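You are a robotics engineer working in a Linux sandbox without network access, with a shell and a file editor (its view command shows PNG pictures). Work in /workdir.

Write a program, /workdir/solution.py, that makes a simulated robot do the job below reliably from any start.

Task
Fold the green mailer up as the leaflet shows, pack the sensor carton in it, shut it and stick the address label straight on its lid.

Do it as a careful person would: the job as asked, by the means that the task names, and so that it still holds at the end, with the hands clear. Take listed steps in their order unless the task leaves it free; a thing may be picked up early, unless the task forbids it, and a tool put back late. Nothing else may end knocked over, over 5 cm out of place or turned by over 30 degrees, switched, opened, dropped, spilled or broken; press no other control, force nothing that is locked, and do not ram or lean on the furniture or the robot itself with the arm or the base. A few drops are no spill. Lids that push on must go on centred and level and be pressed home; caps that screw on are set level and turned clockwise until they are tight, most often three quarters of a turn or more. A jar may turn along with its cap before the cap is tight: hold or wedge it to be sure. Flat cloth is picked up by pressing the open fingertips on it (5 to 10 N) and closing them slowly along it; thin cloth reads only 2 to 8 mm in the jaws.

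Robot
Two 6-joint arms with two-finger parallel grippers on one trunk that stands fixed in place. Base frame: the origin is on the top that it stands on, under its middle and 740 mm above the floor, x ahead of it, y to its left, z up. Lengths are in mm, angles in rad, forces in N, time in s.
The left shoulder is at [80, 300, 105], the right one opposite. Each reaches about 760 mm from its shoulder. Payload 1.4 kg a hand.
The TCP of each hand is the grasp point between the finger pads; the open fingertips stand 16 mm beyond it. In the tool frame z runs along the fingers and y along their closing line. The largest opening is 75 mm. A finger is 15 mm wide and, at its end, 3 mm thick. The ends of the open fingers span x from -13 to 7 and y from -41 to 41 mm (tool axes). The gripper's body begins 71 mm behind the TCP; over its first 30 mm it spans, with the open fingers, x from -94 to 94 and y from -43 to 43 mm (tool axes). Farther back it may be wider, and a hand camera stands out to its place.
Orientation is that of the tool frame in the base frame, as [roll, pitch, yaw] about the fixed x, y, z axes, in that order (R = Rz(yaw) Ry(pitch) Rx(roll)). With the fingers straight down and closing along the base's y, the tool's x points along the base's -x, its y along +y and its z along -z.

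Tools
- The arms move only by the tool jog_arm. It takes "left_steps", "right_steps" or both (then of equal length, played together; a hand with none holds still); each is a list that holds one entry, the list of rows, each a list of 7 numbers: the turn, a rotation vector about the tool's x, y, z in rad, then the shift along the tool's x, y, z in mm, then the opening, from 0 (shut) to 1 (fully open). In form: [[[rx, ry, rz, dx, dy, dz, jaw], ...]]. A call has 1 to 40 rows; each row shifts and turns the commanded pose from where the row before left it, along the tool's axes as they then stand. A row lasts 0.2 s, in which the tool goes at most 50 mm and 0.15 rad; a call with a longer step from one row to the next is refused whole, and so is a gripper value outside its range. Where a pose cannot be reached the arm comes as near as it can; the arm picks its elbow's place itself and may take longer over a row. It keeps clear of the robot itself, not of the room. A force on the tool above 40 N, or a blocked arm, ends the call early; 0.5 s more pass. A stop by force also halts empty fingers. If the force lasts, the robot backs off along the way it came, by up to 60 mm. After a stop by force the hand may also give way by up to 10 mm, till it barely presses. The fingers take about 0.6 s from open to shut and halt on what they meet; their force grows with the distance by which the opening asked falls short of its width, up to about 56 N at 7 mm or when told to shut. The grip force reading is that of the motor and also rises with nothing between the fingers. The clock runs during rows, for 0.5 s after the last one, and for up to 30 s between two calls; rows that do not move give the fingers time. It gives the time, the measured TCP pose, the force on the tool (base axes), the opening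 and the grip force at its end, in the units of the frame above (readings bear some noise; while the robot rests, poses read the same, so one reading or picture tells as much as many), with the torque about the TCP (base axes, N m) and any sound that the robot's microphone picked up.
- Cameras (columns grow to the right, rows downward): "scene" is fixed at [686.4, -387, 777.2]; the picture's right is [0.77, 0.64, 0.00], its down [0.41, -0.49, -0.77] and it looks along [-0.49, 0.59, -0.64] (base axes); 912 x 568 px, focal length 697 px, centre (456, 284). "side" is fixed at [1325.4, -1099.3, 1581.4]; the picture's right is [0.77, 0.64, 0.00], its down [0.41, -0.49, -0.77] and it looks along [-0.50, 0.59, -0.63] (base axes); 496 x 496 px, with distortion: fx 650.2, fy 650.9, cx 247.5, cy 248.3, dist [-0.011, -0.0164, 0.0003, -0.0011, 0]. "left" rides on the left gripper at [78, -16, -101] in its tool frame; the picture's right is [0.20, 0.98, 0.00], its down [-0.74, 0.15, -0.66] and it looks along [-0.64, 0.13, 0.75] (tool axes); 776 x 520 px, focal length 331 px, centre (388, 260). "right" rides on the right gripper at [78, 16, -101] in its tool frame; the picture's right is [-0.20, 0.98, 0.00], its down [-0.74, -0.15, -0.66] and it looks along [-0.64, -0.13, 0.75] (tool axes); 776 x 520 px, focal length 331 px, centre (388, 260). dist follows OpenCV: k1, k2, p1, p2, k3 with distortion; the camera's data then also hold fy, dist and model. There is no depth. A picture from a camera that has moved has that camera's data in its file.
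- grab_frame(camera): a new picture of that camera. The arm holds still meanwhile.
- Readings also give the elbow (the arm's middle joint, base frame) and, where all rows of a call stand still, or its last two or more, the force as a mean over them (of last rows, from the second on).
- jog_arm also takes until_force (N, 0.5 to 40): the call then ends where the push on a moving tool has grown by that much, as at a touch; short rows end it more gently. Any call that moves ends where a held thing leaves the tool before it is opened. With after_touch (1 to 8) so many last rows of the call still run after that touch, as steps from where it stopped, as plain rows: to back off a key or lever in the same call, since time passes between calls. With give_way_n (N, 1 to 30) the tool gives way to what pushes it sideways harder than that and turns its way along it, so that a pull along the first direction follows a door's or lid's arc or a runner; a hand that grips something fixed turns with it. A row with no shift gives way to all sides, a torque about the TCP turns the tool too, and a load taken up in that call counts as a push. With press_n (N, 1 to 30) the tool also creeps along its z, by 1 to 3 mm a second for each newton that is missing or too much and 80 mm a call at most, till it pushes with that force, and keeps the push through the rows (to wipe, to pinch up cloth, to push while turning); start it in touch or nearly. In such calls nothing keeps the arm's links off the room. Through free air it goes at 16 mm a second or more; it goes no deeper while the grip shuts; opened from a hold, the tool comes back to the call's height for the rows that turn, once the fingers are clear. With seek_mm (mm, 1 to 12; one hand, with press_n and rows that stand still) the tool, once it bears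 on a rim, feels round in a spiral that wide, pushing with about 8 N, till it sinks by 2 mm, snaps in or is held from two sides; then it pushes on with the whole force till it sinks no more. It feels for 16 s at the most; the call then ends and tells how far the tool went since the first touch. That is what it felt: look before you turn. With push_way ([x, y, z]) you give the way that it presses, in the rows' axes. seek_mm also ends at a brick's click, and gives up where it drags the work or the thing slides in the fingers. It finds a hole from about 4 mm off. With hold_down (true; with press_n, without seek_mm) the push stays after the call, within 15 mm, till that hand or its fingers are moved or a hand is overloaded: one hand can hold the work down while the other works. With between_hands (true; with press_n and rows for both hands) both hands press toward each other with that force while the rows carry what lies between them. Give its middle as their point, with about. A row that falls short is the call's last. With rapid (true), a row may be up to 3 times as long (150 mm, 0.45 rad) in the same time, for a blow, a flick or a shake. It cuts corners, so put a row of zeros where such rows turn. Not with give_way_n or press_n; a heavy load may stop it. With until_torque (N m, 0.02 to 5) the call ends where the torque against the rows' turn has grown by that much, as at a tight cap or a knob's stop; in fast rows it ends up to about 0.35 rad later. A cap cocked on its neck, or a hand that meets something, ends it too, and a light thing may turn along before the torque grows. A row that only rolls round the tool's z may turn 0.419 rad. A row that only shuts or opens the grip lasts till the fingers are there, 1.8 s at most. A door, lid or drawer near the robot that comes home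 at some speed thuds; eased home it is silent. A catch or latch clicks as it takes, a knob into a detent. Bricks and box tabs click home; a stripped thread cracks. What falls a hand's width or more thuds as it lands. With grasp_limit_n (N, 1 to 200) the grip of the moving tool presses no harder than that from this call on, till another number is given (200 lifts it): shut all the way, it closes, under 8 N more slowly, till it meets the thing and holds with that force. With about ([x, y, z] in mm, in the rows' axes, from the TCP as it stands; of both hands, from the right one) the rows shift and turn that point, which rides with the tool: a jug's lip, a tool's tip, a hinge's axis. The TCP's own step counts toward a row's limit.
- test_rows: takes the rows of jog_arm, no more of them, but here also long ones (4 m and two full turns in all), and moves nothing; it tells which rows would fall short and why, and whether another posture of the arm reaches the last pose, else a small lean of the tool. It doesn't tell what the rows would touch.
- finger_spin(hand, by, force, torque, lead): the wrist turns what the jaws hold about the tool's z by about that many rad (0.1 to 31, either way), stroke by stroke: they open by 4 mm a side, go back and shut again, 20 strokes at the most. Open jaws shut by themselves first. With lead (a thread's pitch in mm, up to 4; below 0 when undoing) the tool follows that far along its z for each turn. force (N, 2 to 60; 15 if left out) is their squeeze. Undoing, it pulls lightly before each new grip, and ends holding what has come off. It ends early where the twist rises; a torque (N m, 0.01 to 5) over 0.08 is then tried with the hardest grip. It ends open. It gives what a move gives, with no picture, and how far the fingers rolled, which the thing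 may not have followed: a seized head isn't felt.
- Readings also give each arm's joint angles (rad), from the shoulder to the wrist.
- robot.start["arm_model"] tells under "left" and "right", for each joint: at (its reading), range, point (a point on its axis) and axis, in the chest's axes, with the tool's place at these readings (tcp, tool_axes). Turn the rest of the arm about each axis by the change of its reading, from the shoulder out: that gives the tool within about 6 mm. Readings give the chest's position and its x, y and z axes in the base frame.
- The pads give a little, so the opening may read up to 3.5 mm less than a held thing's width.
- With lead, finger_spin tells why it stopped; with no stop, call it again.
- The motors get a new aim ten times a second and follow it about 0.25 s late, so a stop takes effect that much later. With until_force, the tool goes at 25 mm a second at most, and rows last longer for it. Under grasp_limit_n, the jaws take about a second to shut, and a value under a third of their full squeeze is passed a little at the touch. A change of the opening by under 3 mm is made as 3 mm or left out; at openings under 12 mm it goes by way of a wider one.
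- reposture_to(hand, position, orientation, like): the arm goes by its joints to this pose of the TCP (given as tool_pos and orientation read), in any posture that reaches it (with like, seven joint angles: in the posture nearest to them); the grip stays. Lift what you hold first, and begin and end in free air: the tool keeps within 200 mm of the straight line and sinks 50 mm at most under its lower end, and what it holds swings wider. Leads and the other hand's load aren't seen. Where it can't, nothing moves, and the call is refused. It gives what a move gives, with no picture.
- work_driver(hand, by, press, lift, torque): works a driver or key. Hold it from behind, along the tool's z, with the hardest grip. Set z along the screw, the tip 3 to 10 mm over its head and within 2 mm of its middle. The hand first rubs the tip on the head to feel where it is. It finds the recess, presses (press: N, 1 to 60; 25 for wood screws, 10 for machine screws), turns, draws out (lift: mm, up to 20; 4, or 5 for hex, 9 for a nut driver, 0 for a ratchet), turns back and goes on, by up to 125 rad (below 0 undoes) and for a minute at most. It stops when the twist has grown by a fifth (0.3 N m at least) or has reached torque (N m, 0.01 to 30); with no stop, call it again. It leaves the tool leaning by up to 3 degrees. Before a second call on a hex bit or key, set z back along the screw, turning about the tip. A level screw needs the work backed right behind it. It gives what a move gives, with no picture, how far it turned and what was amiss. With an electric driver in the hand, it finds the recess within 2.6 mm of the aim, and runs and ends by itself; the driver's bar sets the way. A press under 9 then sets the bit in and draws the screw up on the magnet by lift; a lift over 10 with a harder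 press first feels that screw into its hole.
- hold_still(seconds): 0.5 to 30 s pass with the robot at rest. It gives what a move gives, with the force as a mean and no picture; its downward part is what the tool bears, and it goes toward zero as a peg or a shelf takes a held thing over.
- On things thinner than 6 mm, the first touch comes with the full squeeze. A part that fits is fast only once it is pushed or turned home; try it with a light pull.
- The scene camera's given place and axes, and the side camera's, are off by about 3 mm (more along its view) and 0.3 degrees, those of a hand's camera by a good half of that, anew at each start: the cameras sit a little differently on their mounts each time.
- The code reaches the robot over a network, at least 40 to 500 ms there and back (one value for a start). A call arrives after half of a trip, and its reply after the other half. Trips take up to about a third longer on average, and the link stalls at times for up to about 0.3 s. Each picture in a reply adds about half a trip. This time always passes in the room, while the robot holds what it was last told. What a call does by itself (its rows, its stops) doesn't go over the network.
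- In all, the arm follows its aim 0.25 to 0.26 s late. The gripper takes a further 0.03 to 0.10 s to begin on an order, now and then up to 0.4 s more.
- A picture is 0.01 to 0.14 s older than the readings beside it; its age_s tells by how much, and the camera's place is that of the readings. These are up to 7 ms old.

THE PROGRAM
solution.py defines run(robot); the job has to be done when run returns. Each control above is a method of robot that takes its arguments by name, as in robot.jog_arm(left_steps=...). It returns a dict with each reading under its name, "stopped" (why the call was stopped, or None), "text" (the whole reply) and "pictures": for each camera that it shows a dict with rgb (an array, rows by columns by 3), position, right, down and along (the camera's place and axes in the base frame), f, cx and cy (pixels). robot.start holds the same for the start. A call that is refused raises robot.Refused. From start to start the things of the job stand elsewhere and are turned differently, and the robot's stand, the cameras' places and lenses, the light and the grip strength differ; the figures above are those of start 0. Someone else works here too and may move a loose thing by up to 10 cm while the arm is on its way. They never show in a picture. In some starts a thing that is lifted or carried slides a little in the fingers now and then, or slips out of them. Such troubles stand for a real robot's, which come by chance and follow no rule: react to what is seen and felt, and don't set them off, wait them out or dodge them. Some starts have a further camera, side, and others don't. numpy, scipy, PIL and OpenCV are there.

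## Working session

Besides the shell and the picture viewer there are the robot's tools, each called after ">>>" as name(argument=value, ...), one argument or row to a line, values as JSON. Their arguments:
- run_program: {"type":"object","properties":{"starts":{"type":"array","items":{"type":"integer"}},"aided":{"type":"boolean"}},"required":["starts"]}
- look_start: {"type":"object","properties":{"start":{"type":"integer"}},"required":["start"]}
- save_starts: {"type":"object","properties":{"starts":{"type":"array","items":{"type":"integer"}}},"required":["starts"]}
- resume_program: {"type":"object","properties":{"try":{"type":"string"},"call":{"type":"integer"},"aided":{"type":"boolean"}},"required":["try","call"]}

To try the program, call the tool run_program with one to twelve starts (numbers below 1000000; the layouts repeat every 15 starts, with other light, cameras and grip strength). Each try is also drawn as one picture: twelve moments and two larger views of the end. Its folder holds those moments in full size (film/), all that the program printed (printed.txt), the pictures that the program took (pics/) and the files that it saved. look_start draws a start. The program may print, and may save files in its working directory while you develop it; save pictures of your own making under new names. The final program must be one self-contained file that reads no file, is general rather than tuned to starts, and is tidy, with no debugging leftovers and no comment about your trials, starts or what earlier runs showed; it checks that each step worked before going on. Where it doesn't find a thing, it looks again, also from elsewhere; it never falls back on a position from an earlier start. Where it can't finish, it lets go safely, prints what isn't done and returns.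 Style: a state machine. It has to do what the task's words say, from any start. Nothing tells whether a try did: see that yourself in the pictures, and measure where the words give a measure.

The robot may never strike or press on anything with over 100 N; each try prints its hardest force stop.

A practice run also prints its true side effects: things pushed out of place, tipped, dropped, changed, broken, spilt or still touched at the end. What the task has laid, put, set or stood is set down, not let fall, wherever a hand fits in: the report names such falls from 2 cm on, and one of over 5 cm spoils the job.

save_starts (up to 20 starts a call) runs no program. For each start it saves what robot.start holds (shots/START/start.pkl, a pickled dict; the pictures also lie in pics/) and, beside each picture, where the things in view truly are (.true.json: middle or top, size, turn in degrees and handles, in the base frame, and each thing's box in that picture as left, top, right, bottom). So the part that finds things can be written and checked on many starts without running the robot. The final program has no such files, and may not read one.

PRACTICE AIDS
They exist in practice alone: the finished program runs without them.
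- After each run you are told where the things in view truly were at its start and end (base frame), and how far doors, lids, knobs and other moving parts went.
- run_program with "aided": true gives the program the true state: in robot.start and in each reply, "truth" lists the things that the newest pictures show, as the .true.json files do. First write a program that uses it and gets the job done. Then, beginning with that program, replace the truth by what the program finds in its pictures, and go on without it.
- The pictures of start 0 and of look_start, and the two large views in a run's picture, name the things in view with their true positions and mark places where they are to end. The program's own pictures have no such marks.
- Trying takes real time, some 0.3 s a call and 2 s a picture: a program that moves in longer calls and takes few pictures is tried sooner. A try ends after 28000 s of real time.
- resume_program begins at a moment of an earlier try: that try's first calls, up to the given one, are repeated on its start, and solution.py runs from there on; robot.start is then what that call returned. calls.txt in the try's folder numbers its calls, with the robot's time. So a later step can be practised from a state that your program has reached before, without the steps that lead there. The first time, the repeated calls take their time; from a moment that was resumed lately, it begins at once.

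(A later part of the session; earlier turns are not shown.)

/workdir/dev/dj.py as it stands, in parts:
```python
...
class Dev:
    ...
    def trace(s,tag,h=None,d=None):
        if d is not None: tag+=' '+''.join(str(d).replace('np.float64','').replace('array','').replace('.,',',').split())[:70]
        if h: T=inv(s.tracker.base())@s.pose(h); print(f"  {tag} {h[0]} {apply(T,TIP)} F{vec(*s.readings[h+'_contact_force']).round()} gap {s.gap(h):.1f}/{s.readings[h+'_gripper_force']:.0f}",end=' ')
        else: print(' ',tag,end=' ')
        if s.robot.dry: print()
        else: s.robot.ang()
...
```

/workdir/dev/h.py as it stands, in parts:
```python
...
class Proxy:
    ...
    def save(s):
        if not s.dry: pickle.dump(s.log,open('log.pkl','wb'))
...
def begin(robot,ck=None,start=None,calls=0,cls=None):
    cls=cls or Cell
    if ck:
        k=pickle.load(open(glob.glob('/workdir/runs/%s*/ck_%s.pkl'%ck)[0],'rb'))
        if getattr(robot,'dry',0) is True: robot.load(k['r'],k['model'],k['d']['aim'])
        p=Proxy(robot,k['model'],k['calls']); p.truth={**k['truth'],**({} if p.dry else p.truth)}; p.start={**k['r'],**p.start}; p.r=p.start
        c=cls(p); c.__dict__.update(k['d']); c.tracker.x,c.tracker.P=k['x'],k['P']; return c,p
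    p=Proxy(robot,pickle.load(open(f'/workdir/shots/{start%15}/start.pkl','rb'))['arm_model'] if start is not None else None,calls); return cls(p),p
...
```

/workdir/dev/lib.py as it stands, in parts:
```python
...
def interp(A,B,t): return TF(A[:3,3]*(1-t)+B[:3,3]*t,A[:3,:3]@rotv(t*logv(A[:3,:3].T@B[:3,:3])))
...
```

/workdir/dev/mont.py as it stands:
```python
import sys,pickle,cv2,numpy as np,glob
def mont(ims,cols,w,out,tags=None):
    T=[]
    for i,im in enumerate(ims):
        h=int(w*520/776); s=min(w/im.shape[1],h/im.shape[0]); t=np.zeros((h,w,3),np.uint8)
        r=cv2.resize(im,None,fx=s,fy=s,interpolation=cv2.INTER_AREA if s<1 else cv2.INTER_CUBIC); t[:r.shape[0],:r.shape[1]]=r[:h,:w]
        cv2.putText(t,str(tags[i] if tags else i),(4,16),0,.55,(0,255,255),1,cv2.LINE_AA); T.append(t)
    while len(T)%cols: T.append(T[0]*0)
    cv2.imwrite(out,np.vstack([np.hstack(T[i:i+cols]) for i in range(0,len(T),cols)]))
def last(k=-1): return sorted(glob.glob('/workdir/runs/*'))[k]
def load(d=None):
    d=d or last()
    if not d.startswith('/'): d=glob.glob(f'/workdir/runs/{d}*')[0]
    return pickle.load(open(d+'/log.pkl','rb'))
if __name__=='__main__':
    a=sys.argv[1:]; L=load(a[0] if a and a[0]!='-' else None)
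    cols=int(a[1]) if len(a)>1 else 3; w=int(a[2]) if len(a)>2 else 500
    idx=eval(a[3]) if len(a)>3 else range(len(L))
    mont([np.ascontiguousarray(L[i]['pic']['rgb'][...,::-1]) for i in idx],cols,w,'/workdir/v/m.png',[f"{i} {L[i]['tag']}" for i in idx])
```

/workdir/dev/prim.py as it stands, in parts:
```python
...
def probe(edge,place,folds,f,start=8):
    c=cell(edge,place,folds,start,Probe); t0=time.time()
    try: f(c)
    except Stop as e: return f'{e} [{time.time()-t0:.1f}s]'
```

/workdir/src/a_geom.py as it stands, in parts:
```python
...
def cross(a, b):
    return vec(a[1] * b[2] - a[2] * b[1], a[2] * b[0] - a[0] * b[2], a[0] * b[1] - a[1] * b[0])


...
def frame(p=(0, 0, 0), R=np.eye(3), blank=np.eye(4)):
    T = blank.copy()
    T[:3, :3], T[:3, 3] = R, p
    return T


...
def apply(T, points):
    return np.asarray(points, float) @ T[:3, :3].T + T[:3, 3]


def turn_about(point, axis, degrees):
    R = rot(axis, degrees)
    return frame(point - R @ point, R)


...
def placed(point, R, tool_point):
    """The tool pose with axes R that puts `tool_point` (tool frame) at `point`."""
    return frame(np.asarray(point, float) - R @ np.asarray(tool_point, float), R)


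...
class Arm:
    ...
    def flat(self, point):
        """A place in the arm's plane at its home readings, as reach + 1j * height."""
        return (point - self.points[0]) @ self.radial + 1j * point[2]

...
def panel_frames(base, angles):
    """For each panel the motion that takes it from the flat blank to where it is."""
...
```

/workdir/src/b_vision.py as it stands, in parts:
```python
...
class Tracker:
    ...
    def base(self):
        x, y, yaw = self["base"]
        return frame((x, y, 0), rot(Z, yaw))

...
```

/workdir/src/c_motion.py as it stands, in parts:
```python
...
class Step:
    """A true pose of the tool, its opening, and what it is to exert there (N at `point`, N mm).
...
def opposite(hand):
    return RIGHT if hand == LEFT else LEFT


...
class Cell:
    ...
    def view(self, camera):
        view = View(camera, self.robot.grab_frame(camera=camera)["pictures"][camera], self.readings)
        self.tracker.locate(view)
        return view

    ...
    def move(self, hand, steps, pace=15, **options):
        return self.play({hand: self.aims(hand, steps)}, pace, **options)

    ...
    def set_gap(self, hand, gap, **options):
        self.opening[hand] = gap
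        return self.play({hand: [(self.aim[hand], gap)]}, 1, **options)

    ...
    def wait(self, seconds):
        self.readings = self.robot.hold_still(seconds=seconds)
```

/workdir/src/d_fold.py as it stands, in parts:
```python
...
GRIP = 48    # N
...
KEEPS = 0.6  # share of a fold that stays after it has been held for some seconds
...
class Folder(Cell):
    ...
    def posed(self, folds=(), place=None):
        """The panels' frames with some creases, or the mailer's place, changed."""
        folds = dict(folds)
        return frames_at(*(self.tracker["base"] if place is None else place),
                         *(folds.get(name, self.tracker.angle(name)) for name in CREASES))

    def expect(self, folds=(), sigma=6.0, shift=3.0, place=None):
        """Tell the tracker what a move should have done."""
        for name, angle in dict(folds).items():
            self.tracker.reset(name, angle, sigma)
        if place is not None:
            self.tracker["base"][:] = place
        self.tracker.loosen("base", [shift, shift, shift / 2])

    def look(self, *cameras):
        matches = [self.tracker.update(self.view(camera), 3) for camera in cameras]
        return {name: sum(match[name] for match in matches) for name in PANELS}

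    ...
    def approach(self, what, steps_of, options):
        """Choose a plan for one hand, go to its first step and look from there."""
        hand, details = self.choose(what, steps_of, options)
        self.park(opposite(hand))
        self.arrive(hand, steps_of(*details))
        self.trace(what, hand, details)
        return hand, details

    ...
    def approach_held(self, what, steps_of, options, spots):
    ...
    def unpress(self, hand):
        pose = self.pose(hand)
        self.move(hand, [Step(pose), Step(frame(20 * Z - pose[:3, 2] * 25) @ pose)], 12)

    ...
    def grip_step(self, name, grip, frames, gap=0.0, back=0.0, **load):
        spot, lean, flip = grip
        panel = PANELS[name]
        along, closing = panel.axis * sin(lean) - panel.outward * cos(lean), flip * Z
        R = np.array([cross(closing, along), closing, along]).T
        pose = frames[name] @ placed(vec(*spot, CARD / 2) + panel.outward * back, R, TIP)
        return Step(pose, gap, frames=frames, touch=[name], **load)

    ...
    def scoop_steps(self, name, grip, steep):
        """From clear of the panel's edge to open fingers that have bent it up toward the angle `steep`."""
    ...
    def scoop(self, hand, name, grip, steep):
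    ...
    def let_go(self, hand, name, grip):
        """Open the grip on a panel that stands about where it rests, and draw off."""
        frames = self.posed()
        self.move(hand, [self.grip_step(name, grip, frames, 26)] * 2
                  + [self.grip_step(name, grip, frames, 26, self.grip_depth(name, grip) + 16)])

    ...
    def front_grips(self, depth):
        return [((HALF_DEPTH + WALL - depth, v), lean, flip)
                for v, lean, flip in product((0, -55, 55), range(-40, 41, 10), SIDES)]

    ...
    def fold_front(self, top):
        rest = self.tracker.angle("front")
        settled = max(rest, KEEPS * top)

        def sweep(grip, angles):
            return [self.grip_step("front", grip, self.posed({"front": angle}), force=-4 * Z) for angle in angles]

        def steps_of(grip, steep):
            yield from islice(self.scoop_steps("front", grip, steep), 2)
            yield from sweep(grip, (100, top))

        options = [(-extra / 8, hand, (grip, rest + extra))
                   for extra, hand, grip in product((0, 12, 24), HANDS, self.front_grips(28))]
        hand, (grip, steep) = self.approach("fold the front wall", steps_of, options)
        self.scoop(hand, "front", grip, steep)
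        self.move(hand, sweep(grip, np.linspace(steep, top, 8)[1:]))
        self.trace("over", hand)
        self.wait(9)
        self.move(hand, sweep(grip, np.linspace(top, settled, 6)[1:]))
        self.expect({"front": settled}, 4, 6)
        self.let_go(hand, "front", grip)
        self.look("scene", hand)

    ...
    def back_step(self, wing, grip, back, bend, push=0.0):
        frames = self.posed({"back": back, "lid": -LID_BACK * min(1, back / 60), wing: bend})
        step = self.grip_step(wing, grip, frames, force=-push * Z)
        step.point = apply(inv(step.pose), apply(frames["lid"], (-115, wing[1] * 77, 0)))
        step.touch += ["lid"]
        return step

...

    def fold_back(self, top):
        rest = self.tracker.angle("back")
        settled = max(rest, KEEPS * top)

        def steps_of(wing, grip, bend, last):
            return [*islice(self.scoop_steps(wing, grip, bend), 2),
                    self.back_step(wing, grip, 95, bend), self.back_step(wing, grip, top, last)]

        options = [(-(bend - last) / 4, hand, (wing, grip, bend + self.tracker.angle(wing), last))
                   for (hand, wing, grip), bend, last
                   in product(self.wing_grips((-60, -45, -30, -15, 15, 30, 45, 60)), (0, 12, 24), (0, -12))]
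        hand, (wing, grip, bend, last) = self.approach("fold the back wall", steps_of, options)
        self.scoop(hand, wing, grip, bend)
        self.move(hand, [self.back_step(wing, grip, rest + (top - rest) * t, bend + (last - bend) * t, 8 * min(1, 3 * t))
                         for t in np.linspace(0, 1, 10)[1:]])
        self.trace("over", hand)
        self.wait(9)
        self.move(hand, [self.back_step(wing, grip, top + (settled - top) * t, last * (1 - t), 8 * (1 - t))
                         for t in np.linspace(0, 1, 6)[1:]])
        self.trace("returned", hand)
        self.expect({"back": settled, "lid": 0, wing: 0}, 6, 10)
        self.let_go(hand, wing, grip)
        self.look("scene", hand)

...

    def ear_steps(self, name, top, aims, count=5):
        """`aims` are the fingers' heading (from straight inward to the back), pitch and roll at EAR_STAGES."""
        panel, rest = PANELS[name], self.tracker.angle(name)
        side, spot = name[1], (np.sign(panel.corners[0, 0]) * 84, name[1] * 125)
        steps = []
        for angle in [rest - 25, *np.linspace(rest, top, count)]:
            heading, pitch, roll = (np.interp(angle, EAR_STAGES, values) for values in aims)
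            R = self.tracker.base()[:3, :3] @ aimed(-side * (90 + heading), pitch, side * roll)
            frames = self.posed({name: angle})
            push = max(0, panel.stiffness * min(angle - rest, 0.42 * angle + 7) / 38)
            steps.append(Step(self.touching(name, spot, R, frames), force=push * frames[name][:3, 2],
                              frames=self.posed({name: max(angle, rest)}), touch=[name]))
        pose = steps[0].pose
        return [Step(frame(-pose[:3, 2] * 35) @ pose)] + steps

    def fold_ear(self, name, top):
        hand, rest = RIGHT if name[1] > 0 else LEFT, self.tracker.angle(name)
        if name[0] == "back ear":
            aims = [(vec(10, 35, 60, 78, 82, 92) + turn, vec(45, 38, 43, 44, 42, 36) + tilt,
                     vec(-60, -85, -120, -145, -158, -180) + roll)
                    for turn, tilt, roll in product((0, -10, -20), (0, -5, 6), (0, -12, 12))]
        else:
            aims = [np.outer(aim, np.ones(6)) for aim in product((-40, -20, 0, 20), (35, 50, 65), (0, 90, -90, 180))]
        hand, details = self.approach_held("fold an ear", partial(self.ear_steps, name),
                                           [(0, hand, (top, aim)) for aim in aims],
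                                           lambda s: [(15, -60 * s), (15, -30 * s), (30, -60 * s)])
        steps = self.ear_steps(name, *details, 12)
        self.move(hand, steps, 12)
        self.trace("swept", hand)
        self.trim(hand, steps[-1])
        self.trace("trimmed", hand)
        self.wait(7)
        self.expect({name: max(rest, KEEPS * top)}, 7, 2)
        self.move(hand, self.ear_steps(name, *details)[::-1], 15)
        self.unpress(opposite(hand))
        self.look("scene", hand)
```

>>> resume_program(
  try="023_start1",
  call=97,
  aided=true,
)

```text
start 1: the program ran to its end; ended at 494 s after 90 calls; force stops 0; side effects: none; picture: runs/024_start1/film.png
truly, at the start (base frame, mm): green mailer middle [199.0, 242.0, 2.0], turned 103.0 degrees; sensor carton middle [136.0, -116.0, 16.0], turned 91.0 degrees; green mailer inside top [195.0, 241.0, 3.0], turned 103.0 degrees; address label middle [124.0, 554.0, 75.0], turned 91.0 degrees; green mailer front wall middle [282.0, 262.0, 2.0], turned to 0.0 degrees (shut 90.0, open 0.0); green mailer right front ear middle [256.0, 368.0, 2.0], turned to -0.0 degrees (shut 90.0, open 0.0); green mailer left front ear middle [307.0, 154.0, 2.0], turned to -0.0 degrees (shut 90.0, open 0.0); green mailer right outer wall middle [172.0, 356.0, 2.0], turned to -0.0 degrees (shut 90.0, open 0.0); green mailer left outer wall middle [226.0, 127.0, 2.0], turned to -0.0 degrees (shut 90.0, open 0.0); green mailer right wall top middle [164.0, 388.0, 2.0], turned to 0.0 degrees (shut 90.0, open 0.0); green mailer left wall top middle [234.0, 96.0, 2.0], turned to 0.0 degrees (shut 90.0, open 0.0); green mailer right inner wall middle [157.0, 418.0, 2.0], turned to 0.0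 degrees (shut 90.0, open 0.0); green mailer left inner wall middle [241.0, 65.0, 2.0], turned to 0.0 degrees (shut 90.0, open 0.0); green mailer back wall middle [116.0, 222.0, 2.0], turned to -0.0 degrees (shut 90.0, open 0.0); green mailer right back ear middle [92.0, 329.0, 2.0], turned to 0.0 degrees (shut 90.0, open 0.0); green mailer left back ear middle [143.0, 115.0, 2.0], turned to 0.0 degrees (shut 90.0, open 0.0)
truly, at the end (base frame, mm): green mailer middle [329.0, 83.0, 2.0], turned -82.0 degrees; sensor carton middle [136.0, -116.0, 16.0], turned 91.0 degrees; green mailer inside top [333.0, 84.0, 3.0], turned -82.0 degrees; address label middle [124.0, 554.0, 75.0], turned 91.0 degrees; green mailer left front ear middle [275.0, 164.0, 36.0], turned to 82.4 degrees (shut 90.0, open 0.0); green mailer right back ear middle [387.0, 3.0, 37.0], turned to 84.1 degrees (shut 90.0, open 0.0); green mailer front wall middle [264.0, 74.0, 29.0], turned to 71.4 degrees (shut 90.0, open 0.0); green mailer left outer wall middle [313.0, 199.0, 2.0], turned to 0.3 degrees (shut 90.0, open 0.0); green mailer right front ear middle [282.0, -34.0, 29.0], turned to 7.1 degrees (shut 90.0, open 0.0); green mailer left wall top middle [308.0, 231.0, 2.0], turned to 0.1 degrees (shut 90.0, open 0.0); green mailer right outer wall middle [345.0, -33.0, 2.0], turned to 0.0 degrees (shut 90.0, open 0.0); green mailer left back ear middle [362.0, 178.0, 37.0], turned to 79.0 degrees (shut 90.0, open 0.0); green mailer back wall middle [397.0, 93.0, 28.0], turned to 64.6 degrees (shut 90.0, open 0.0); green mailer left inner wall middle [304.0, 263.0, 2.0], turned to -0.1 degrees (shut 90.0, open 0.0); green mailer right wall top middle [350.0, -65.0, 2.0], turned to 0.8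 degrees (shut 90.0, open 0.0); green mailer left lid wing middle [420.0, 195.0, 104.0], turned to 0.4 degrees (shut 90.0, open 0.0)
truly, parts that move: green mailer front wall turns from 90 (shut) to 0 (open) degrees: 0 at the start, 0 to 139.3 on the way, 71.4 at the end; green mailer right front ear turns from 90 (shut) to 0 (open) degrees: -0 at the start, -6.6 to 7.2 on the way, 7.1 at the end; green mailer left front ear turns from 90 (shut) to 0 (open) degrees: -0 at the start, -6.6 to 150 on the way, 82.4 at the end; green mailer right outer wall turns from 90 (shut) to 0 (open) degrees: -0 at the start, -0 to 0.7 on the way, 0 at the end; green mailer left outer wall turns from 90 (shut) to 0 (open) degrees: -0 at the start, -0 to 0.7 on the way, 0.3 at the end; green mailer right wall top turns from 90 (shut) to 0 (open) degrees: 0 at the start, -0.1 to 0.9 on the way, 0.8 at the end; green mailer left wall top turns from 90 (shut) to 0 (open) degrees: 0 at the start, -0.2 to 0.1 on the way, 0.1 at the end; green mailer right inner wall turns from 90 (shut) to 0 (open) degrees: 0 at the start, -0.1 to 0 on the way, -0 at the end
9.3] F[0. 1. 1.] gap 0.0/45 FR=82 BA=75 | [316.  74. 179.] 0 c131
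  swept l [-42.3 -49.8  42.3] F[0. 1. 0.] gap 0.0/45 FR=82 BA=64 be-=143 | [316.  74. 179.] 0 c132
  trimmed l [-37.6 -55.5  34.8] F[ 0. -0.  0.] gap 0.0/46 FR=82 BA=64 be-=138 | [316.  74. 179.] 0 c134
   look 11 sl [ 77 243] err [-2.   1.  -0.2] BA+11 be-+9 LI+2
   ADOPT
CHECKPOINT be- 141
   look 15 l [152 166] err [-0.5 -0.1 -0.2]
  hold ((30,-60.0),60.0,60,180) l [ 27.4 -62.4   5.5] F[ 0.  0. 19.] gap 0.0/45 FR=82 BA=64 be-=79 | [316.  74. 179.] 0 c145
   look 16 r [82 84] err [-0.7  0.4  0. ]
  fold an ear (145,(([-10,15,40,58,62,72.]),([51,44,49,50,48,42.]),([-48,-73,-108,-1 r [-102.7  136.4   45.2] F[-0. -0.  0.] gap 0.0/46 FR=82 BA=64 be-=79 | [316.  74. 179.] 0 c147
  swept r [-47.4  51.7  42.4] F[-1. -2.  0.] gap 0.0/45 FR=82 BA=63 be+=146 be-=79 | [316.  74. 179.] 0 c148
  trimmed r [-44.2  55.1  34. ] F[ 0.  1. -0.] gap 0.0/46 FR=82 BA=63 be+=144 be-=79 | [316.  74. 179.] 0 c150
   look 17 sr [318 345] err [1.5 1.2 0.1]
CHECKPOINT be+ 155
   look 19 l [184 195] err [1.2 0.6 0.1]
  hold ((15,-60.0),150.0,75,180) l [ 16.6 -61.5   3.9] F[ 0. -1. 17.] gap 0.0/45 FR=82 BA=63 be+=84 be-=79 | [316.  74. 179.] 0 c159
   look 20 r [131 157] err [ 0.4  1.3 -0.3]
  fold an ear (145,([[0,0,0,0,0,0.],[50,50,50,50,50,50.],[180,180,180,180,180,180.]] r [ 81.3 140.9  53. ] F[ 0. -0.  0.] gap 0.0/46 FR=82 BA=63 be+=84 be-=79 | [316.  74. 179.] 0 c161
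  swept r [49.1 53.1 32.6] F[-0. -1. -0.] gap 0.0/45 FR=90 fe+=7 BA=65 be+=84 be-=79 | [ 327.   82. -173.] 0 c162
  trimmed r [41.5 53.8 32.6] F[-3. -0.  1.] gap 0.0/45 FR=97 fe+=7 BA=65 be+=84 be-=79 | [ 327.   82. -173.] 0 c164
   look 21 sr [299 393] err [-0.8 -1.1 -0.5] fe++80
   ADOPT
CHECKPOINT fe+ 171
   look 25 r [105 120] err [ 0.3  0.3 -0. ]
  hold ((15,30.0),-60.0,60,180) r [16.7 32.8  4.5] F[ 1. -1. 19.] gap 0.0/46 FR=83 fe+=7 BA=65 be+=84 be-=79 | [ 329.   83. -172.] 0 c175
   look 26 l [35 37] err [-0.8 -1.5 -0.3]
  fold an ear (145,([[-20,-20,-20,-20,-20,-20.],[65,65,65,65,65,65.],[0,0,0,0,0,0.]] l [  76.4 -133.8   59.8] F[ 0. -1.  0.] gap 0.0/45 FR=83 fe+=7 BA=65 be+=84 be-=79 | [ 329.   83. -172.] 0 c177
  swept l [ 38.8 -55.   32.7] F[2. 2. 0.] gap 0.0/46 FR=71 fe+=7 fe-=150 BA=65 be+=84 be-=79 | [ 329.   83. -172.] 0 c178
  trimmed l [ 31.1 -56.8  32.2] F[-1. -0.  0.] gap 0.0/45 FR=71 fe+=7 fe-=143 BA=65 be+=84 be-=79 | [ 329.   83. -172.] 0 c180
   look 27 sl [215 261] err [ 0.5 -0.2 -0. ] FR+11 fe-+5
   ADOPT
CHECKPOINT fe- 187
```

```bash
cd /workdir; head -c 3500 runs/024_start1/printed.txt
```

```text
  start FR=83 | [ 326.   72. -179.] 0 c97
   look 0 l [115 123] err [-3.  -0.5 -0.1]
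  hold ((10,0),90.0,75,180) l [10.4 -2.2  4.4] F[-1.  0. 18.] gap 0.0/45 FR=83 | [ 326.   72. -179.] 0 c100
   look 1 r [84 90] err [-3.9 -0.   0. ]
  raise the back wall (('wing',1),((-180,103),0,1),15,0) r [-181.3  141.8    9.6] F[-3.  0.  0.] gap 22.9/0 FR=83 | [ 326.   72. -179.] 0 c102
  around r [-181.1  103.2    0.4] F[-0. -1.  0.] gap 22.9/0 FR=83 | [ 326.   72. -179.] 0 c103
  gripped r [-179.4  102.9    5.6] F[ 1.  0. -0.] gap 2.2/49 FR=82 | [ 326.   72. -179.] 0 c105
  TEXT 106 None ['the left forearm leant on something, up to 6 N']
  up r [-62.6 105.8 121.6] F[6. 3. 2.] gap 2.2/49 FR=82 BA=79 LI=10 TU=-10 | [326.  71. 179.] 0 c106
  TEXT 107 None ['the left forearm leant on something, up to 5 N']
  TEXT 108 None ['the left forearm leant on something, up to 4 N']
   look 2 sr [302 319] err [-3.2 -0.1 -0.5]
CHECKPOINT raise 112
   look 4 r [ 92 108] err [-3.   0.  -0.5]
  fold the back wall (('wing',1),((-180,103),15,1),(13.41181040095321),-12) r [-149.7  139.9   83.3] F[ 2. -1.  1.] gap 22.0/0 FR=82 BA=38 | [ 326.   71. -180.] 0 c115
  around r [-154.   103.1   79.6] F[-2. -0.  0.] gap 22.0/0 FR=82 BA=38 | [ 326.   71. -180.] 0 c116
  gripped r [-147.5  103.9   80.7] F[-1. -0.  0.] gap 2.2/59 FR=82 BA=37 | [325.  72. 179.] 0 c118
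  over r [ 38.8 102.7  89.7] F[-3. -3. 10.] gap 2.2/59 FR=82 BA=136 LI=-6 | [ 303.   74. -177.] 0 c119
  returned r [-77.  102.3 119.4] F[ 1.  0. -0.] gap 1.9/59 FR=82 BA=76 | [ 316.   74. -180.] 1 c121
   look 5 sr [ 81 218] err [  1.  -10.1   0.5] BA+6 be++2 LI-2 [w+=-4]
   ADOPT
CHECKPOINT back 126
   look 9 r [122 140] err [-0.4  0.1 -0.1]
  hold ((30,60.0),-60.0,45,180) r [28.9 63.8  6. ] F[ 0.  0. 20.] gap 0.0/45 FR=82 BA=75 | [316.  74. 179.] 0 c129
   look 10 l [65 82] err [-1.7 -0.7 -0.3]
  fold an ear (145,(([0,25,50,68,72,82.]),([51,44,49,50,48,42.]),([-60,-85,-120,-145 l [ -95.2 -138.5   49.3] F[0. 1. 1.] gap 0.0/45 FR=82 BA=75 | [316.  74. 179.] 0 c131
  swept l [-42.3 -49.8  42.3] F[0. 1. 0.] gap 0.0/45 FR=82 BA=64 be-=143 | [316.  74. 179.] 0 c132
  trimmed l [-37.6 -55.5  34.8] F[ 0. -0.  0.] gap 0.0/46 FR=82 BA=64 be-=138 | [316.  74. 179.] 0 c134
   look 11 sl [ 77 243] err [-2.   1.  -0.2] BA+11 be-+9 LI+2
   ADOPT
CHECKPOINT be- 141
   look 15 l [152 166] err [-0.5 -0.1 -0.2]
  hold ((30,-60.0),60.0,60,180) l [ 27.4 -62.4   5.5] F[ 0.  0. 19.] gap 0.0/45 FR=82 BA=64 be-=79 | [316.  74. 179.] 0 c145
   look 16 r [82 84] err [-0.7  0.4  0. ]
  fold an ear (145,(([-10,15,40,58,62,72.]),([51,44,49,50,48,42.]),([-48,-73,-108,-1 r [-102.7  136.4   45.2] F[-0. -0.  0.] gap 0.0/46 FR=82 BA=64 be-=79 | [316.  74. 179.] 0 c147
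  swept r [-47.4  51.7  42.4] F[-1. -2.  0.] gap 0.0/45 FR=82 BA=63 be+=146 be-=79 | [316.  74. 179.] 0 c148
  trimmed r [-44.2  55.1  34. ] F[ 0.  1. -0.] gap 0.0/46 FR=82 BA=63 be+=144 be-=79 | [316.  74. 179.] 0 c150
   look 17 sr [318 345] err [1.5 1.2 0.1]
CHECKPOINT be+ 155
   look 19 l [184 195] err [1.2 0.6 0.1]
  hold ((15,-60.0),150.0,75,180) l [ 16.6 -61.5   3.9] F[ 0. -1. 17.] gap 0.0/45 FR=82 BA=63 be+=84 be-=79 | [316.  74. 179.] 0 c159
   look 20 r [131 157] err [ 0.4  1.3 -0.3]
  fold an ear (145,([[0,0,0,0,0,0.],[50,50,50,50,50,50.],[180,180,180,180,180,180.]] r [ 81.3 140.9  53. ] F[ 0. -0.  0.] gap 0.0/46 FR=82 BA=63 be+=84 be-=79 | [316.  74. 179.] 0 c161
  swept r [49.1 53.1 32.6] F[-0. -1. -0.] gap 0.0/45 FR=90 fe+=7 BA=65 be+=84 be-=79 | [ 327.   82. -173.] 0 c1
```

View /workdir/runs/024_start1/film.png

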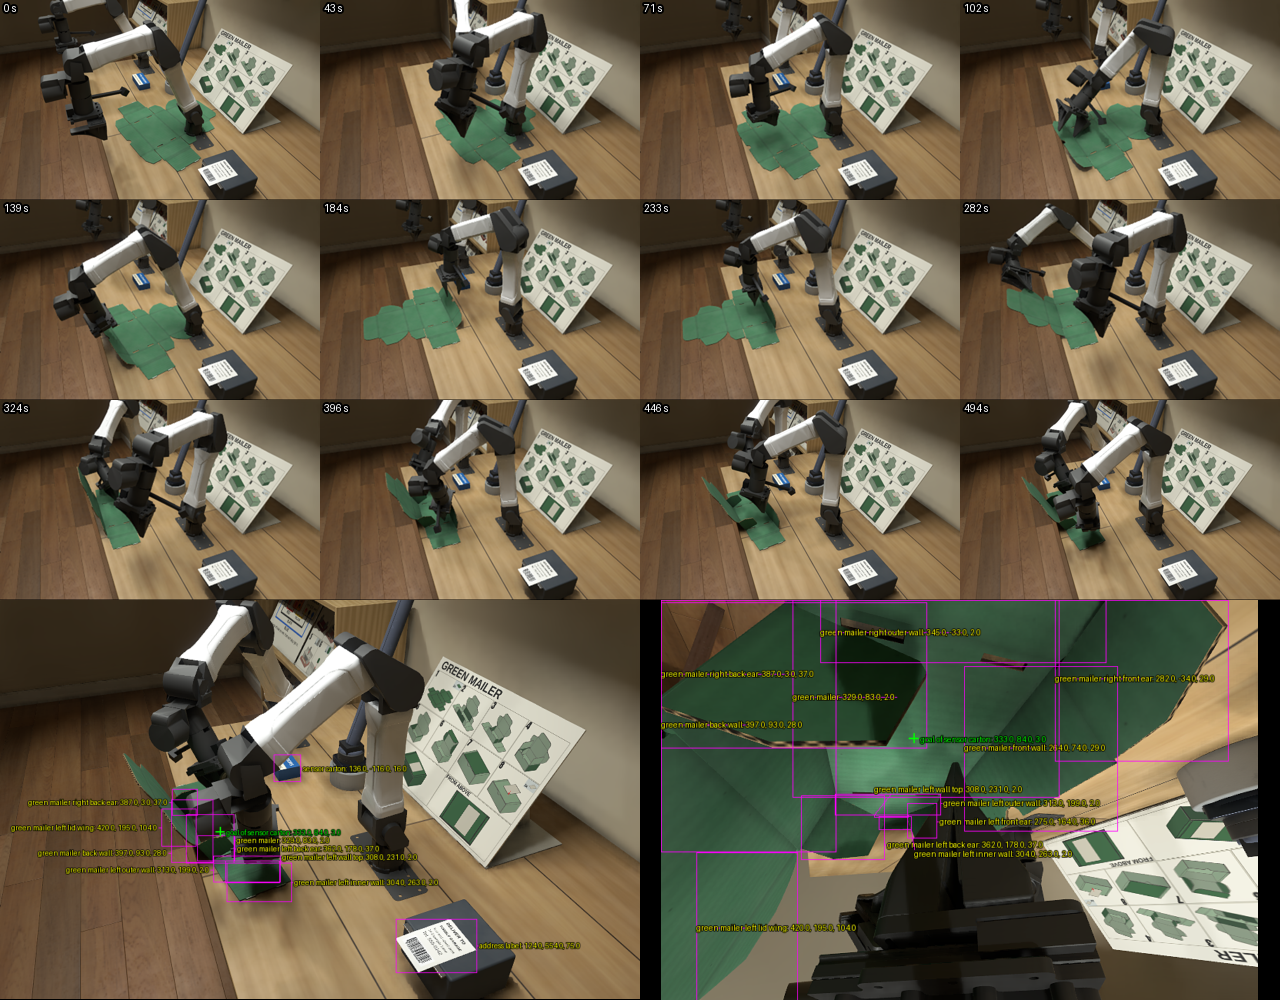

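```bash
cd /workdir/dev; cat > exp.py <<'E'
from dj import *
from d_fold import *
CK=('024_start1','be+')
def run(robot):
    c,p=begin(robot,ck=CK,cls=J)
    try: go(c,p)
    finally: p.save()
def go(c,p):
    t=c.tracker; name=('front ear',1); hand=RIGHT
    aims=[np.outer((0,50,180),np.ones(6))]
    hand, details = c.approach_held("fold an ear", partial(c.ear_steps, name),[(0, hand, (145, aim)) for aim in aims],lambda s: [(15, -60 * s), (15, -30 * s), (30, -60 * s)])
    steps=c.ear_steps(name,*details,12)
    for i,s in enumerate(steps[1:8]):
        c.move(hand,[s],12); c.trace('s%d %s'%(i,apply(inv(t.base())@s.pose,TIP)),hand); c.view('right'); 
        if i in(2,4): c.view('left')
E
python3 dry.py 024_start1 2>&1 | tail -1
```

```text
dry ok, robot s 22.200000000000003 cpu 1.7
```

>>> resume_program(
  try="024_start1",
  call=155,
  aided=true,
)

```text
start 1: the program ran to its end; ended at 436 s after 22 calls; force stops 0; side effects: post box is still touched; post box right front ear is still touched; post box front is still touched; picture: runs/025_start1/film.png
truly, at the start (base frame, mm): green mailer middle [199.0, 242.0, 2.0], turned 103.0 degrees; sensor carton middle [136.0, -116.0, 16.0], turned 91.0 degrees; green mailer inside top [195.0, 241.0, 3.0], turned 103.0 degrees; address label middle [124.0, 554.0, 75.0], turned 91.0 degrees; green mailer front wall middle [282.0, 262.0, 2.0], turned to 0.0 degrees (shut 90.0, open 0.0); green mailer right front ear middle [256.0, 368.0, 2.0], turned to -0.0 degrees (shut 90.0, open 0.0); green mailer left front ear middle [307.0, 154.0, 2.0], turned to -0.0 degrees (shut 90.0, open 0.0); green mailer right outer wall middle [172.0, 356.0, 2.0], turned to -0.0 degrees (shut 90.0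, open 0.0); green mailer left outer wall middle [226.0, 127.0, 2.0], turned to -0.0 degrees (shut 90.0, open 0.0); green mailer right wall top middle [164.0, 388.0, 2.0], turned to 0.0 degrees (shut 90.0, open 0.0); green mailer left wall top middle [234.0, 96.0, 2.0], turned to 0.0 degrees (shut 90.0, open 0.0); green mailer right inner wall middle [157.0, 418.0, 2.0], turned to 0.0 degrees (shut 90.0, open 0.0); green mailer left inner wall middle [241.0, 65.0, 2.0], turned to 0.0 degrees (shut 90.0, open 0.0); green mailer back wall middle [116.0, 222.0, 2.0], turned to -0.0 degrees (shut 90.0, open 0.0); green mailer right back ear middle [92.0, 329.0, 2.0], turned to 0.0 degrees (shut 90.0, open 0.0); green mailer left back ear middle [143.0, 115.0, 2.0], turned to 0.0 degrees (shut 90.0, open 0.0)
truly, at the end (base frame, mm): green mailer middle [321.0, 77.0, 2.0], turned -88.0 degrees; sensor carton middle [136.0, -116.0, 16.0], turned 91.0 degrees; green mailer inside top [325.0, 77.0, 3.0], turned -88.0 degrees; address label middle [124.0, 554.0, 75.0], turned 91.0 degrees; green mailer right front ear middle [279.0, -33.0, 28.0], turned to 16.3 degrees (shut 90.0, open 0.0); green mailer left front ear middle [264.0, 185.0, 29.0], turned to -0.9 degrees (shut 90.0, open 0.0); green mailer left outer wall middle [316.0, 194.0, 2.0], turned to 0.1 degrees (shut 90.0, open 0.0); green mailer right outer wall middle [325.0, -40.0, 2.0], turned to -0.3 degrees (shut 90.0, open 0.0); green mailer right wall top middle [327.0, -73.0, 2.0], turned to 0.4 degrees (shut 90.0, open 0.0); green mailer front wall middle [268.0, 75.0, 30.0], turned to 98.5 degrees (shut 90.0, open 0.0); green mailer left back ear middle [364.0, 168.0, 37.0], turned to 79.2 degrees (shut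 90.0, open 0.0); green mailer right inner wall middle [328.0, -104.0, 2.0], turned to -0.0 degrees (shut 90.0, open 0.0); green mailer left wall top middle [315.0, 227.0, 2.0], turned to 0.1 degrees (shut 90.0, open 0.0); green mailer right back ear middle [371.0, -8.0, 38.0], turned to 84.4 degrees (shut 90.0, open 0.0); green mailer back wall middle [390.0, 80.0, 28.0], turned to 63.7 degrees (shut 90.0, open 0.0); green mailer left inner wall middle [313.0, 259.0, 2.0], turned to -0.1 degrees (shut 90.0, open 0.0)
truly, parts that move: green mailer front wall turns from 90 (shut) to 0 (open) degrees: 0 at the start, 0 to 98.5 on the way, 98.5 at the end; green mailer right front ear turns from 90 (shut) to 0 (open) degrees: -0 at the start, -1.1 to 16.3 on the way, 16.3 at the end; green mailer left front ear turns from 90 (shut) to 0 (open) degrees: -0 at the start, -1.1 to -0 on the way, -0.9 at the end; green mailer right outer wall turns from 90 (shut) to 0 (open) degrees: -0 at the start, -0.3 to 0.7 on the way, -0.3 at the end; green mailer left outer wall turns from 90 (shut) to 0 (open) degrees: -0 at the start, -0 to 0.2 on the way, 0.1 at the end; green mailer right wall top turns from 90 (shut) to 0 (open) degrees: 0 at the start, 0 to 0.4 on the way, 0.4 at the end; green mailer left wall top turns from 90 (shut) to 0 (open) degrees: 0 at the start, 0 to 0.1 on the way, 0.1 at the end; green mailer right inner wall turns from 90 (shut) to 0 (open) degrees: 0 at the start, -0.1 to 0 on the way, -0 at the end
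   look 0 l [173 193] err [1.2 0.6 0.1]
  hold ((15,-60.0),150.0,75,180) l [ 16.4 -62.    3.8] F[ 0. -1. 16.] gap 0.0/45 FR=82 BA=63 be+=84 be-=79 | [316.  74. 179.] 0 c159
   look 1 r [132 155] err [ 0.3  1.4 -0.3]
  fold an ear (145,([[0,0,0,0,0,0.],[50,50,50,50,50,50.],[180,180,180,180,180,180.]] r [ 81.4 140.4  52.6] F[-0. -0.  0.] gap 0.0/45 FR=82 BA=63 be+=84 be-=79 | [316.  74. 179.] 0 c161
  s0 [ 83.1 118.3  25.6] r [ 83.  118.   26.9] F[-0. -0.  0.] gap 0.0/45 FR=82 BA=63 be+=84 be-=79 | [316.  74. 179.] 0 c162
  s1 [ 66.  124.9  27.9] r [ 69.1 125.4  26.6] F[-0. -1. -1.] gap 0.0/46 FR=82 BA=63 be+=84 be-=79 | [316.  74. 179.] 0 c164
  s2 [ 57.7 125.3  29.1] r [ 59.6 124.9  28.1] F[-2. -1. -1.] gap 0.0/45 FR=86 fe+=7 BA=63 be+=84 be-=79 | [316.  74. 179.] 0 c166
  s3 [ 49.2 124.   30.3] r [ 53.  124.7  28.4] F[-1. -1. -1.] gap 0.0/45 FR=92 fe+=9 BA=63 be+=84 be-=79 | [316.  74. 179.] 0 c169
  s4 [ 41.  120.7  31.4] r [ 45.  122.8  27.9] F[-2. -2. -1.] gap 0.0/46 FR=97 fe+=15 BA=63 be+=84 be-=79 | [316.  74. 179.] 0 c171
  s5 [ 33.5 115.4  32.5] r [ 39.9 117.1  29. ] F[-2. -3. -0.] gap 0.0/45 FR=98 fe+=16 BA=63 be+=84 be-=79 | [ 318.   75. -180.] 0 c174
  s6 [ 27.3 108.2  33.3] r [ 35.1 112.2  29.1] F[-2. -4.  2.] gap 0.0/45 FR=98 fe+=16 BA=64 be+=84 be-=79 | [ 321.   77. -178.] 0 c176
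```

```bash
cd /workdir/dev; python3 - <<'E'
s=open('../src/d_fold.py').read()
s=s.replace('''    def ear_steps(self, name, top, aims, count=5):''','''    def ear_steps(self, name, top, aims, height, count=5):''')
s=s.replace("(np.sign(panel.corners[0, 0]) * 84, name[1] * 125)","(np.sign(panel.corners[0, 0]) * (HALF_DEPTH + height), name[1] * 127)")
s=s.replace("for aim in product((-40, -20, 0, 20), (35, 50, 65), (0, 90, -90, 180))]","for aim in product((20, 10), (35, 50, 65), (0, 90, -90, 180))]")
s=s.replace("[(0, hand, (top, aim)) for aim in aims],","[(-height / 2, hand, (top, aim, height))\n                                            for aim, height in product(aims, (13, 18) if name[0] == 'front ear' else (14, 20, 26))],")
s=s.replace('''        self.wait(9)
        self.move(hand, [self.back_step(wing, grip, top + (settled - top) * t''','''        self.wait(hold)
        self.move(hand, [self.back_step(wing, grip, top + (settled - top) * t''')
s=s.replace('''    def fold_back(self, top):
        rest = self.tracker.angle("back")
        settled = max(rest, KEEPS * top)
''','''    def fold_back(self, top, hold):
        rest, settled = self.tracker.angle("back"), 92
''')
s=s.replace('''self.expect({"back": settled, "lid": 0, wing: 0}, 6, 10)
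        self.let_go(hand, wing, grip)''','''self.expect({"back": 88, "lid": 0, wing: 0}, 6, 10)
        self.let_go(hand, wing, grip)''')
s+='''
    # A side flap lies flat. Tipping the mailer onto it by the front wall starts its crease.

    def tipped(self, side, angle):
        base = self.tracker.base() @ turn_about(vec(0, side * HALF_WIDTH, 0), X, -side * angle)
        angles = {name: self.tracker.angle(name) for name in CREASES}
        return panel_frames(base, {**angles, "front": 88, ("outer", side): max(angle, angles["outer", side])})

    def tip_over(self, side, top):
        rest = self.tracker.angle("front")

        def tipping(grip, angles):
            for angle in angles:
                frames = self.tipped(side, angle)
                step = self.grip_step("front", grip, frames, force=-5 * Z * min(1, angle / 15))
                step.point = apply(inv(step.pose), apply(frames["outer", side], (50, side * 135, 0)))
                yield step

        def steps_of(grip):
            return [*islice(self.scoop_steps("front", grip, rest), 2), *tipping(grip, (0, top / 2, top))]

        options = [(side * grip[0][1] / 8, hand, (grip,)) for hand, grip in product(HANDS, self.front_grips(26))]
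        hand, (grip,) = self.approach("tip the mailer", steps_of, options)
        self.scoop(hand, "front", grip, rest)
        self.move(hand, list(tipping(grip, np.linspace(0, top, 7))))
        self.trace("tipped", hand)
        self.wait(5)
        self.move(hand, list(tipping(grip, np.linspace(top, 0, 7))))
        self.trace("down", hand)
        self.expect({"front": 85, ("outer", side): 0.5 * top}, 7, 8)
        self.let_go(hand, "front", grip)
        self.look("scene", hand)

    # The side is rolled up by the open hand: the upper fingertip leads the inner wall up, over and down
    # into the mailer, the lower one comes to bear on the outer wall, and shutting clicks the tabs home.

    def roll_step(self, side, hold, outer, curl, reach, pitch, gap, push):
        """The upper fingertip is on the inner wall, `reach` from its crease, and pushes it with `push` N."""
        along, lean, flip = hold
        frames = self.posed({("outer", side): outer, ("top", side): curl, ("inner", side): curl})
        fingers = vec(0, -side * cos(pitch), -sin(pitch)) * cos(lean) - X * sin(lean)
        closing = flip * vec(0, -side * sin(pitch), cos(pitch))
        R = self.tracker.base()[:3, :3] @ np.array([cross(closing, fingers), closing, fingers]).T
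        upper = TIP + flip * Y * (gap / 2 + np.interp(curl, (20, 60), (3, 0)))
        wall = frames["inner", side]
        pose = placed(apply(wall, (along, side * (153 + reach), -7 * sin(lean))), R, upper)
        touch = [(name, side) for name in ("outer", "top", "inner")]
        return Step(pose, gap, push * wall[:3, 2], upper, frames=frames, touch=touch)

    def roll_steps(self, side, hold, low):
        rest = self.tracker.angle(("outer", side))
        stages = [(rest, 0, 42, low, 14, 0), (max(rest, 45), 3, 40, low, 20, 1.5), (68, 8, 38, low, 45, 2),
                  (90, 14, 37, low + 4, 66, 3), (90, 30, 36, 48, 66, 4), (90, 45, 36, 58, 56, 4),
                  (90, 60, 36, 70, 43, 3), (90, 72, 35, 82, 31, 1.5), (90, 82, 34, 90, 20, 0)]
        steps = [self.roll_step(side, hold, *stage) for stage in stages]
        under = frame(-9 * Z) @ steps[0].pose
        away = frame(self.tracker.base()[:3, 1] * side * 34) @ under
        return [Step(away, 14), Step(under, 14, touch=steps[0].touch)] + steps

    def roll_side(self, side):
        hand = RIGHT if side > 0 else LEFT
        options = [(-abs(along) / 6 - lean / 8 - low / 6, hand, ((along, lean, flip), low))
                   for along, lean, flip, low in product((0, 15, 30), (0, 10, 20, 30), SIDES, (25, 35, 45))]
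        hand, details = self.approach_held("roll up a side", partial(self.roll_steps, side), options,
                                           lambda s: [(0, -45 * s), (20, -45 * s), (20, -25 * s)])
        steps = self.roll_steps(side, *details)
        for i, step in enumerate(steps):
            self.move(hand, [step], 8)
            self.trace("roll %d" % i, hand)
            if i in (1, 4, 7, 9): self.view(hand)
        self.set_gap(hand, 0, grasp_limit_n=GRIP)
        self.trace("shut", hand)
        self.view(hand)
        self.expect({("outer", side): 90, ("top", side): 90, ("inner", side): 90}, 2, 3)
        pose = self.pose(hand)
        self.move(hand, [Step(pose, 24)] * 2 + [Step(frame(-pose[:3, 2] * 55) @ pose, 24)])
        self.unpress(opposite(hand))
        self.look("scene", hand)
'''
open('../src/d_fold.py','w').write(s)
E
cat > t7.py <<'E'
from prim import *
F={'front':83,'back':83,**{(n,s):85 for n in ('front ear','back ear') for s in SIDES}}
for edge,st in ((400,8),(345,2)):
  for y in (70,0):
    P=(edge-75,y,-180); print(P)
    print('  fold',probe(edge,P,{'front':83,'back':40},lambda c:c.fold_back(146,1),st))
    for s in SIDES:
        print('  tip',s,probe(edge,P,F,lambda c:c.tip_over(s,52),st))
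        print('  roll',s,probe(edge,P,{**F,('outer',s):27},lambda c:c.roll_side(s),st))
        print('  roll2',s,probe(edge,P,{**F,('outer',s):27,('outer',-s):90,('top',-s):90,('inner',-s):90,'front':88,'back':88},lambda c:c.roll_side(s),st))
E
python3 t7.py
```

```text
(325, 70, -180)
  fold 1 r (('wing',1),((-180,103),15,1),(12.0),-12) [0.1s]
  tip 1 15 r (((88.5,55),0,-1),) [0.1s]
  roll 1 -- (worker alone: True) [3.4s]
  roll2 1 -- (worker alone: True) [3.3s]
  tip -1 17 l (((88.5,-55),0,1),) [0.1s]
  roll -1 -- (worker alone: True) [3.4s]
  roll2 -1 -- (worker alone: True) [3.4s]
(325, 0, -180)
  fold 3 l (('wing',-1),((-180,-103),-15,-1),(12.0),-12) [0.1s]
  tip 1 15 r (((88.5,55),0,-1),) [0.2s]
  roll 1 -- (worker alone: True) [3.5s]
  roll2 1 -- (worker alone: True) [3.5s]
  tip -1 15 l (((88.5,-55),0,1),) [0.1s]
  roll -1 -- (worker alone: True) [3.5s]
  roll2 -1 -- (worker alone: True) [3.6s]
(270, 70, -180)
  fold -- [0.1s]
  tip 1 9 r (((88.5,55),0,-1),) [0.2s]
  roll 1 -- (worker alone: True) [1.9s]
  roll2 1 -- (worker alone: True) [1.8s]
  tip -1 11 l (((88.5,-55),10,1),) [0.1s]
  roll -1 -- (worker alone: False) [0.5s]
  roll2 -1 -- (worker alone: False) [0.6s]
(270, 0, -180)
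  fold -- [0.1s]
  tip 1 11 r (((88.5,55),-10,-1),) [0.1s]
  roll 1 -- (worker alone: False) [0.5s]
  roll2 1 -- (worker alone: False) [0.5s]
  tip -1 11 l (((88.5,-55),10,1),) [0.1s]
  roll -1 -- (worker alone: False) [0.5s]
  roll2 -1 -- (worker alone: False) [0.5s]
```

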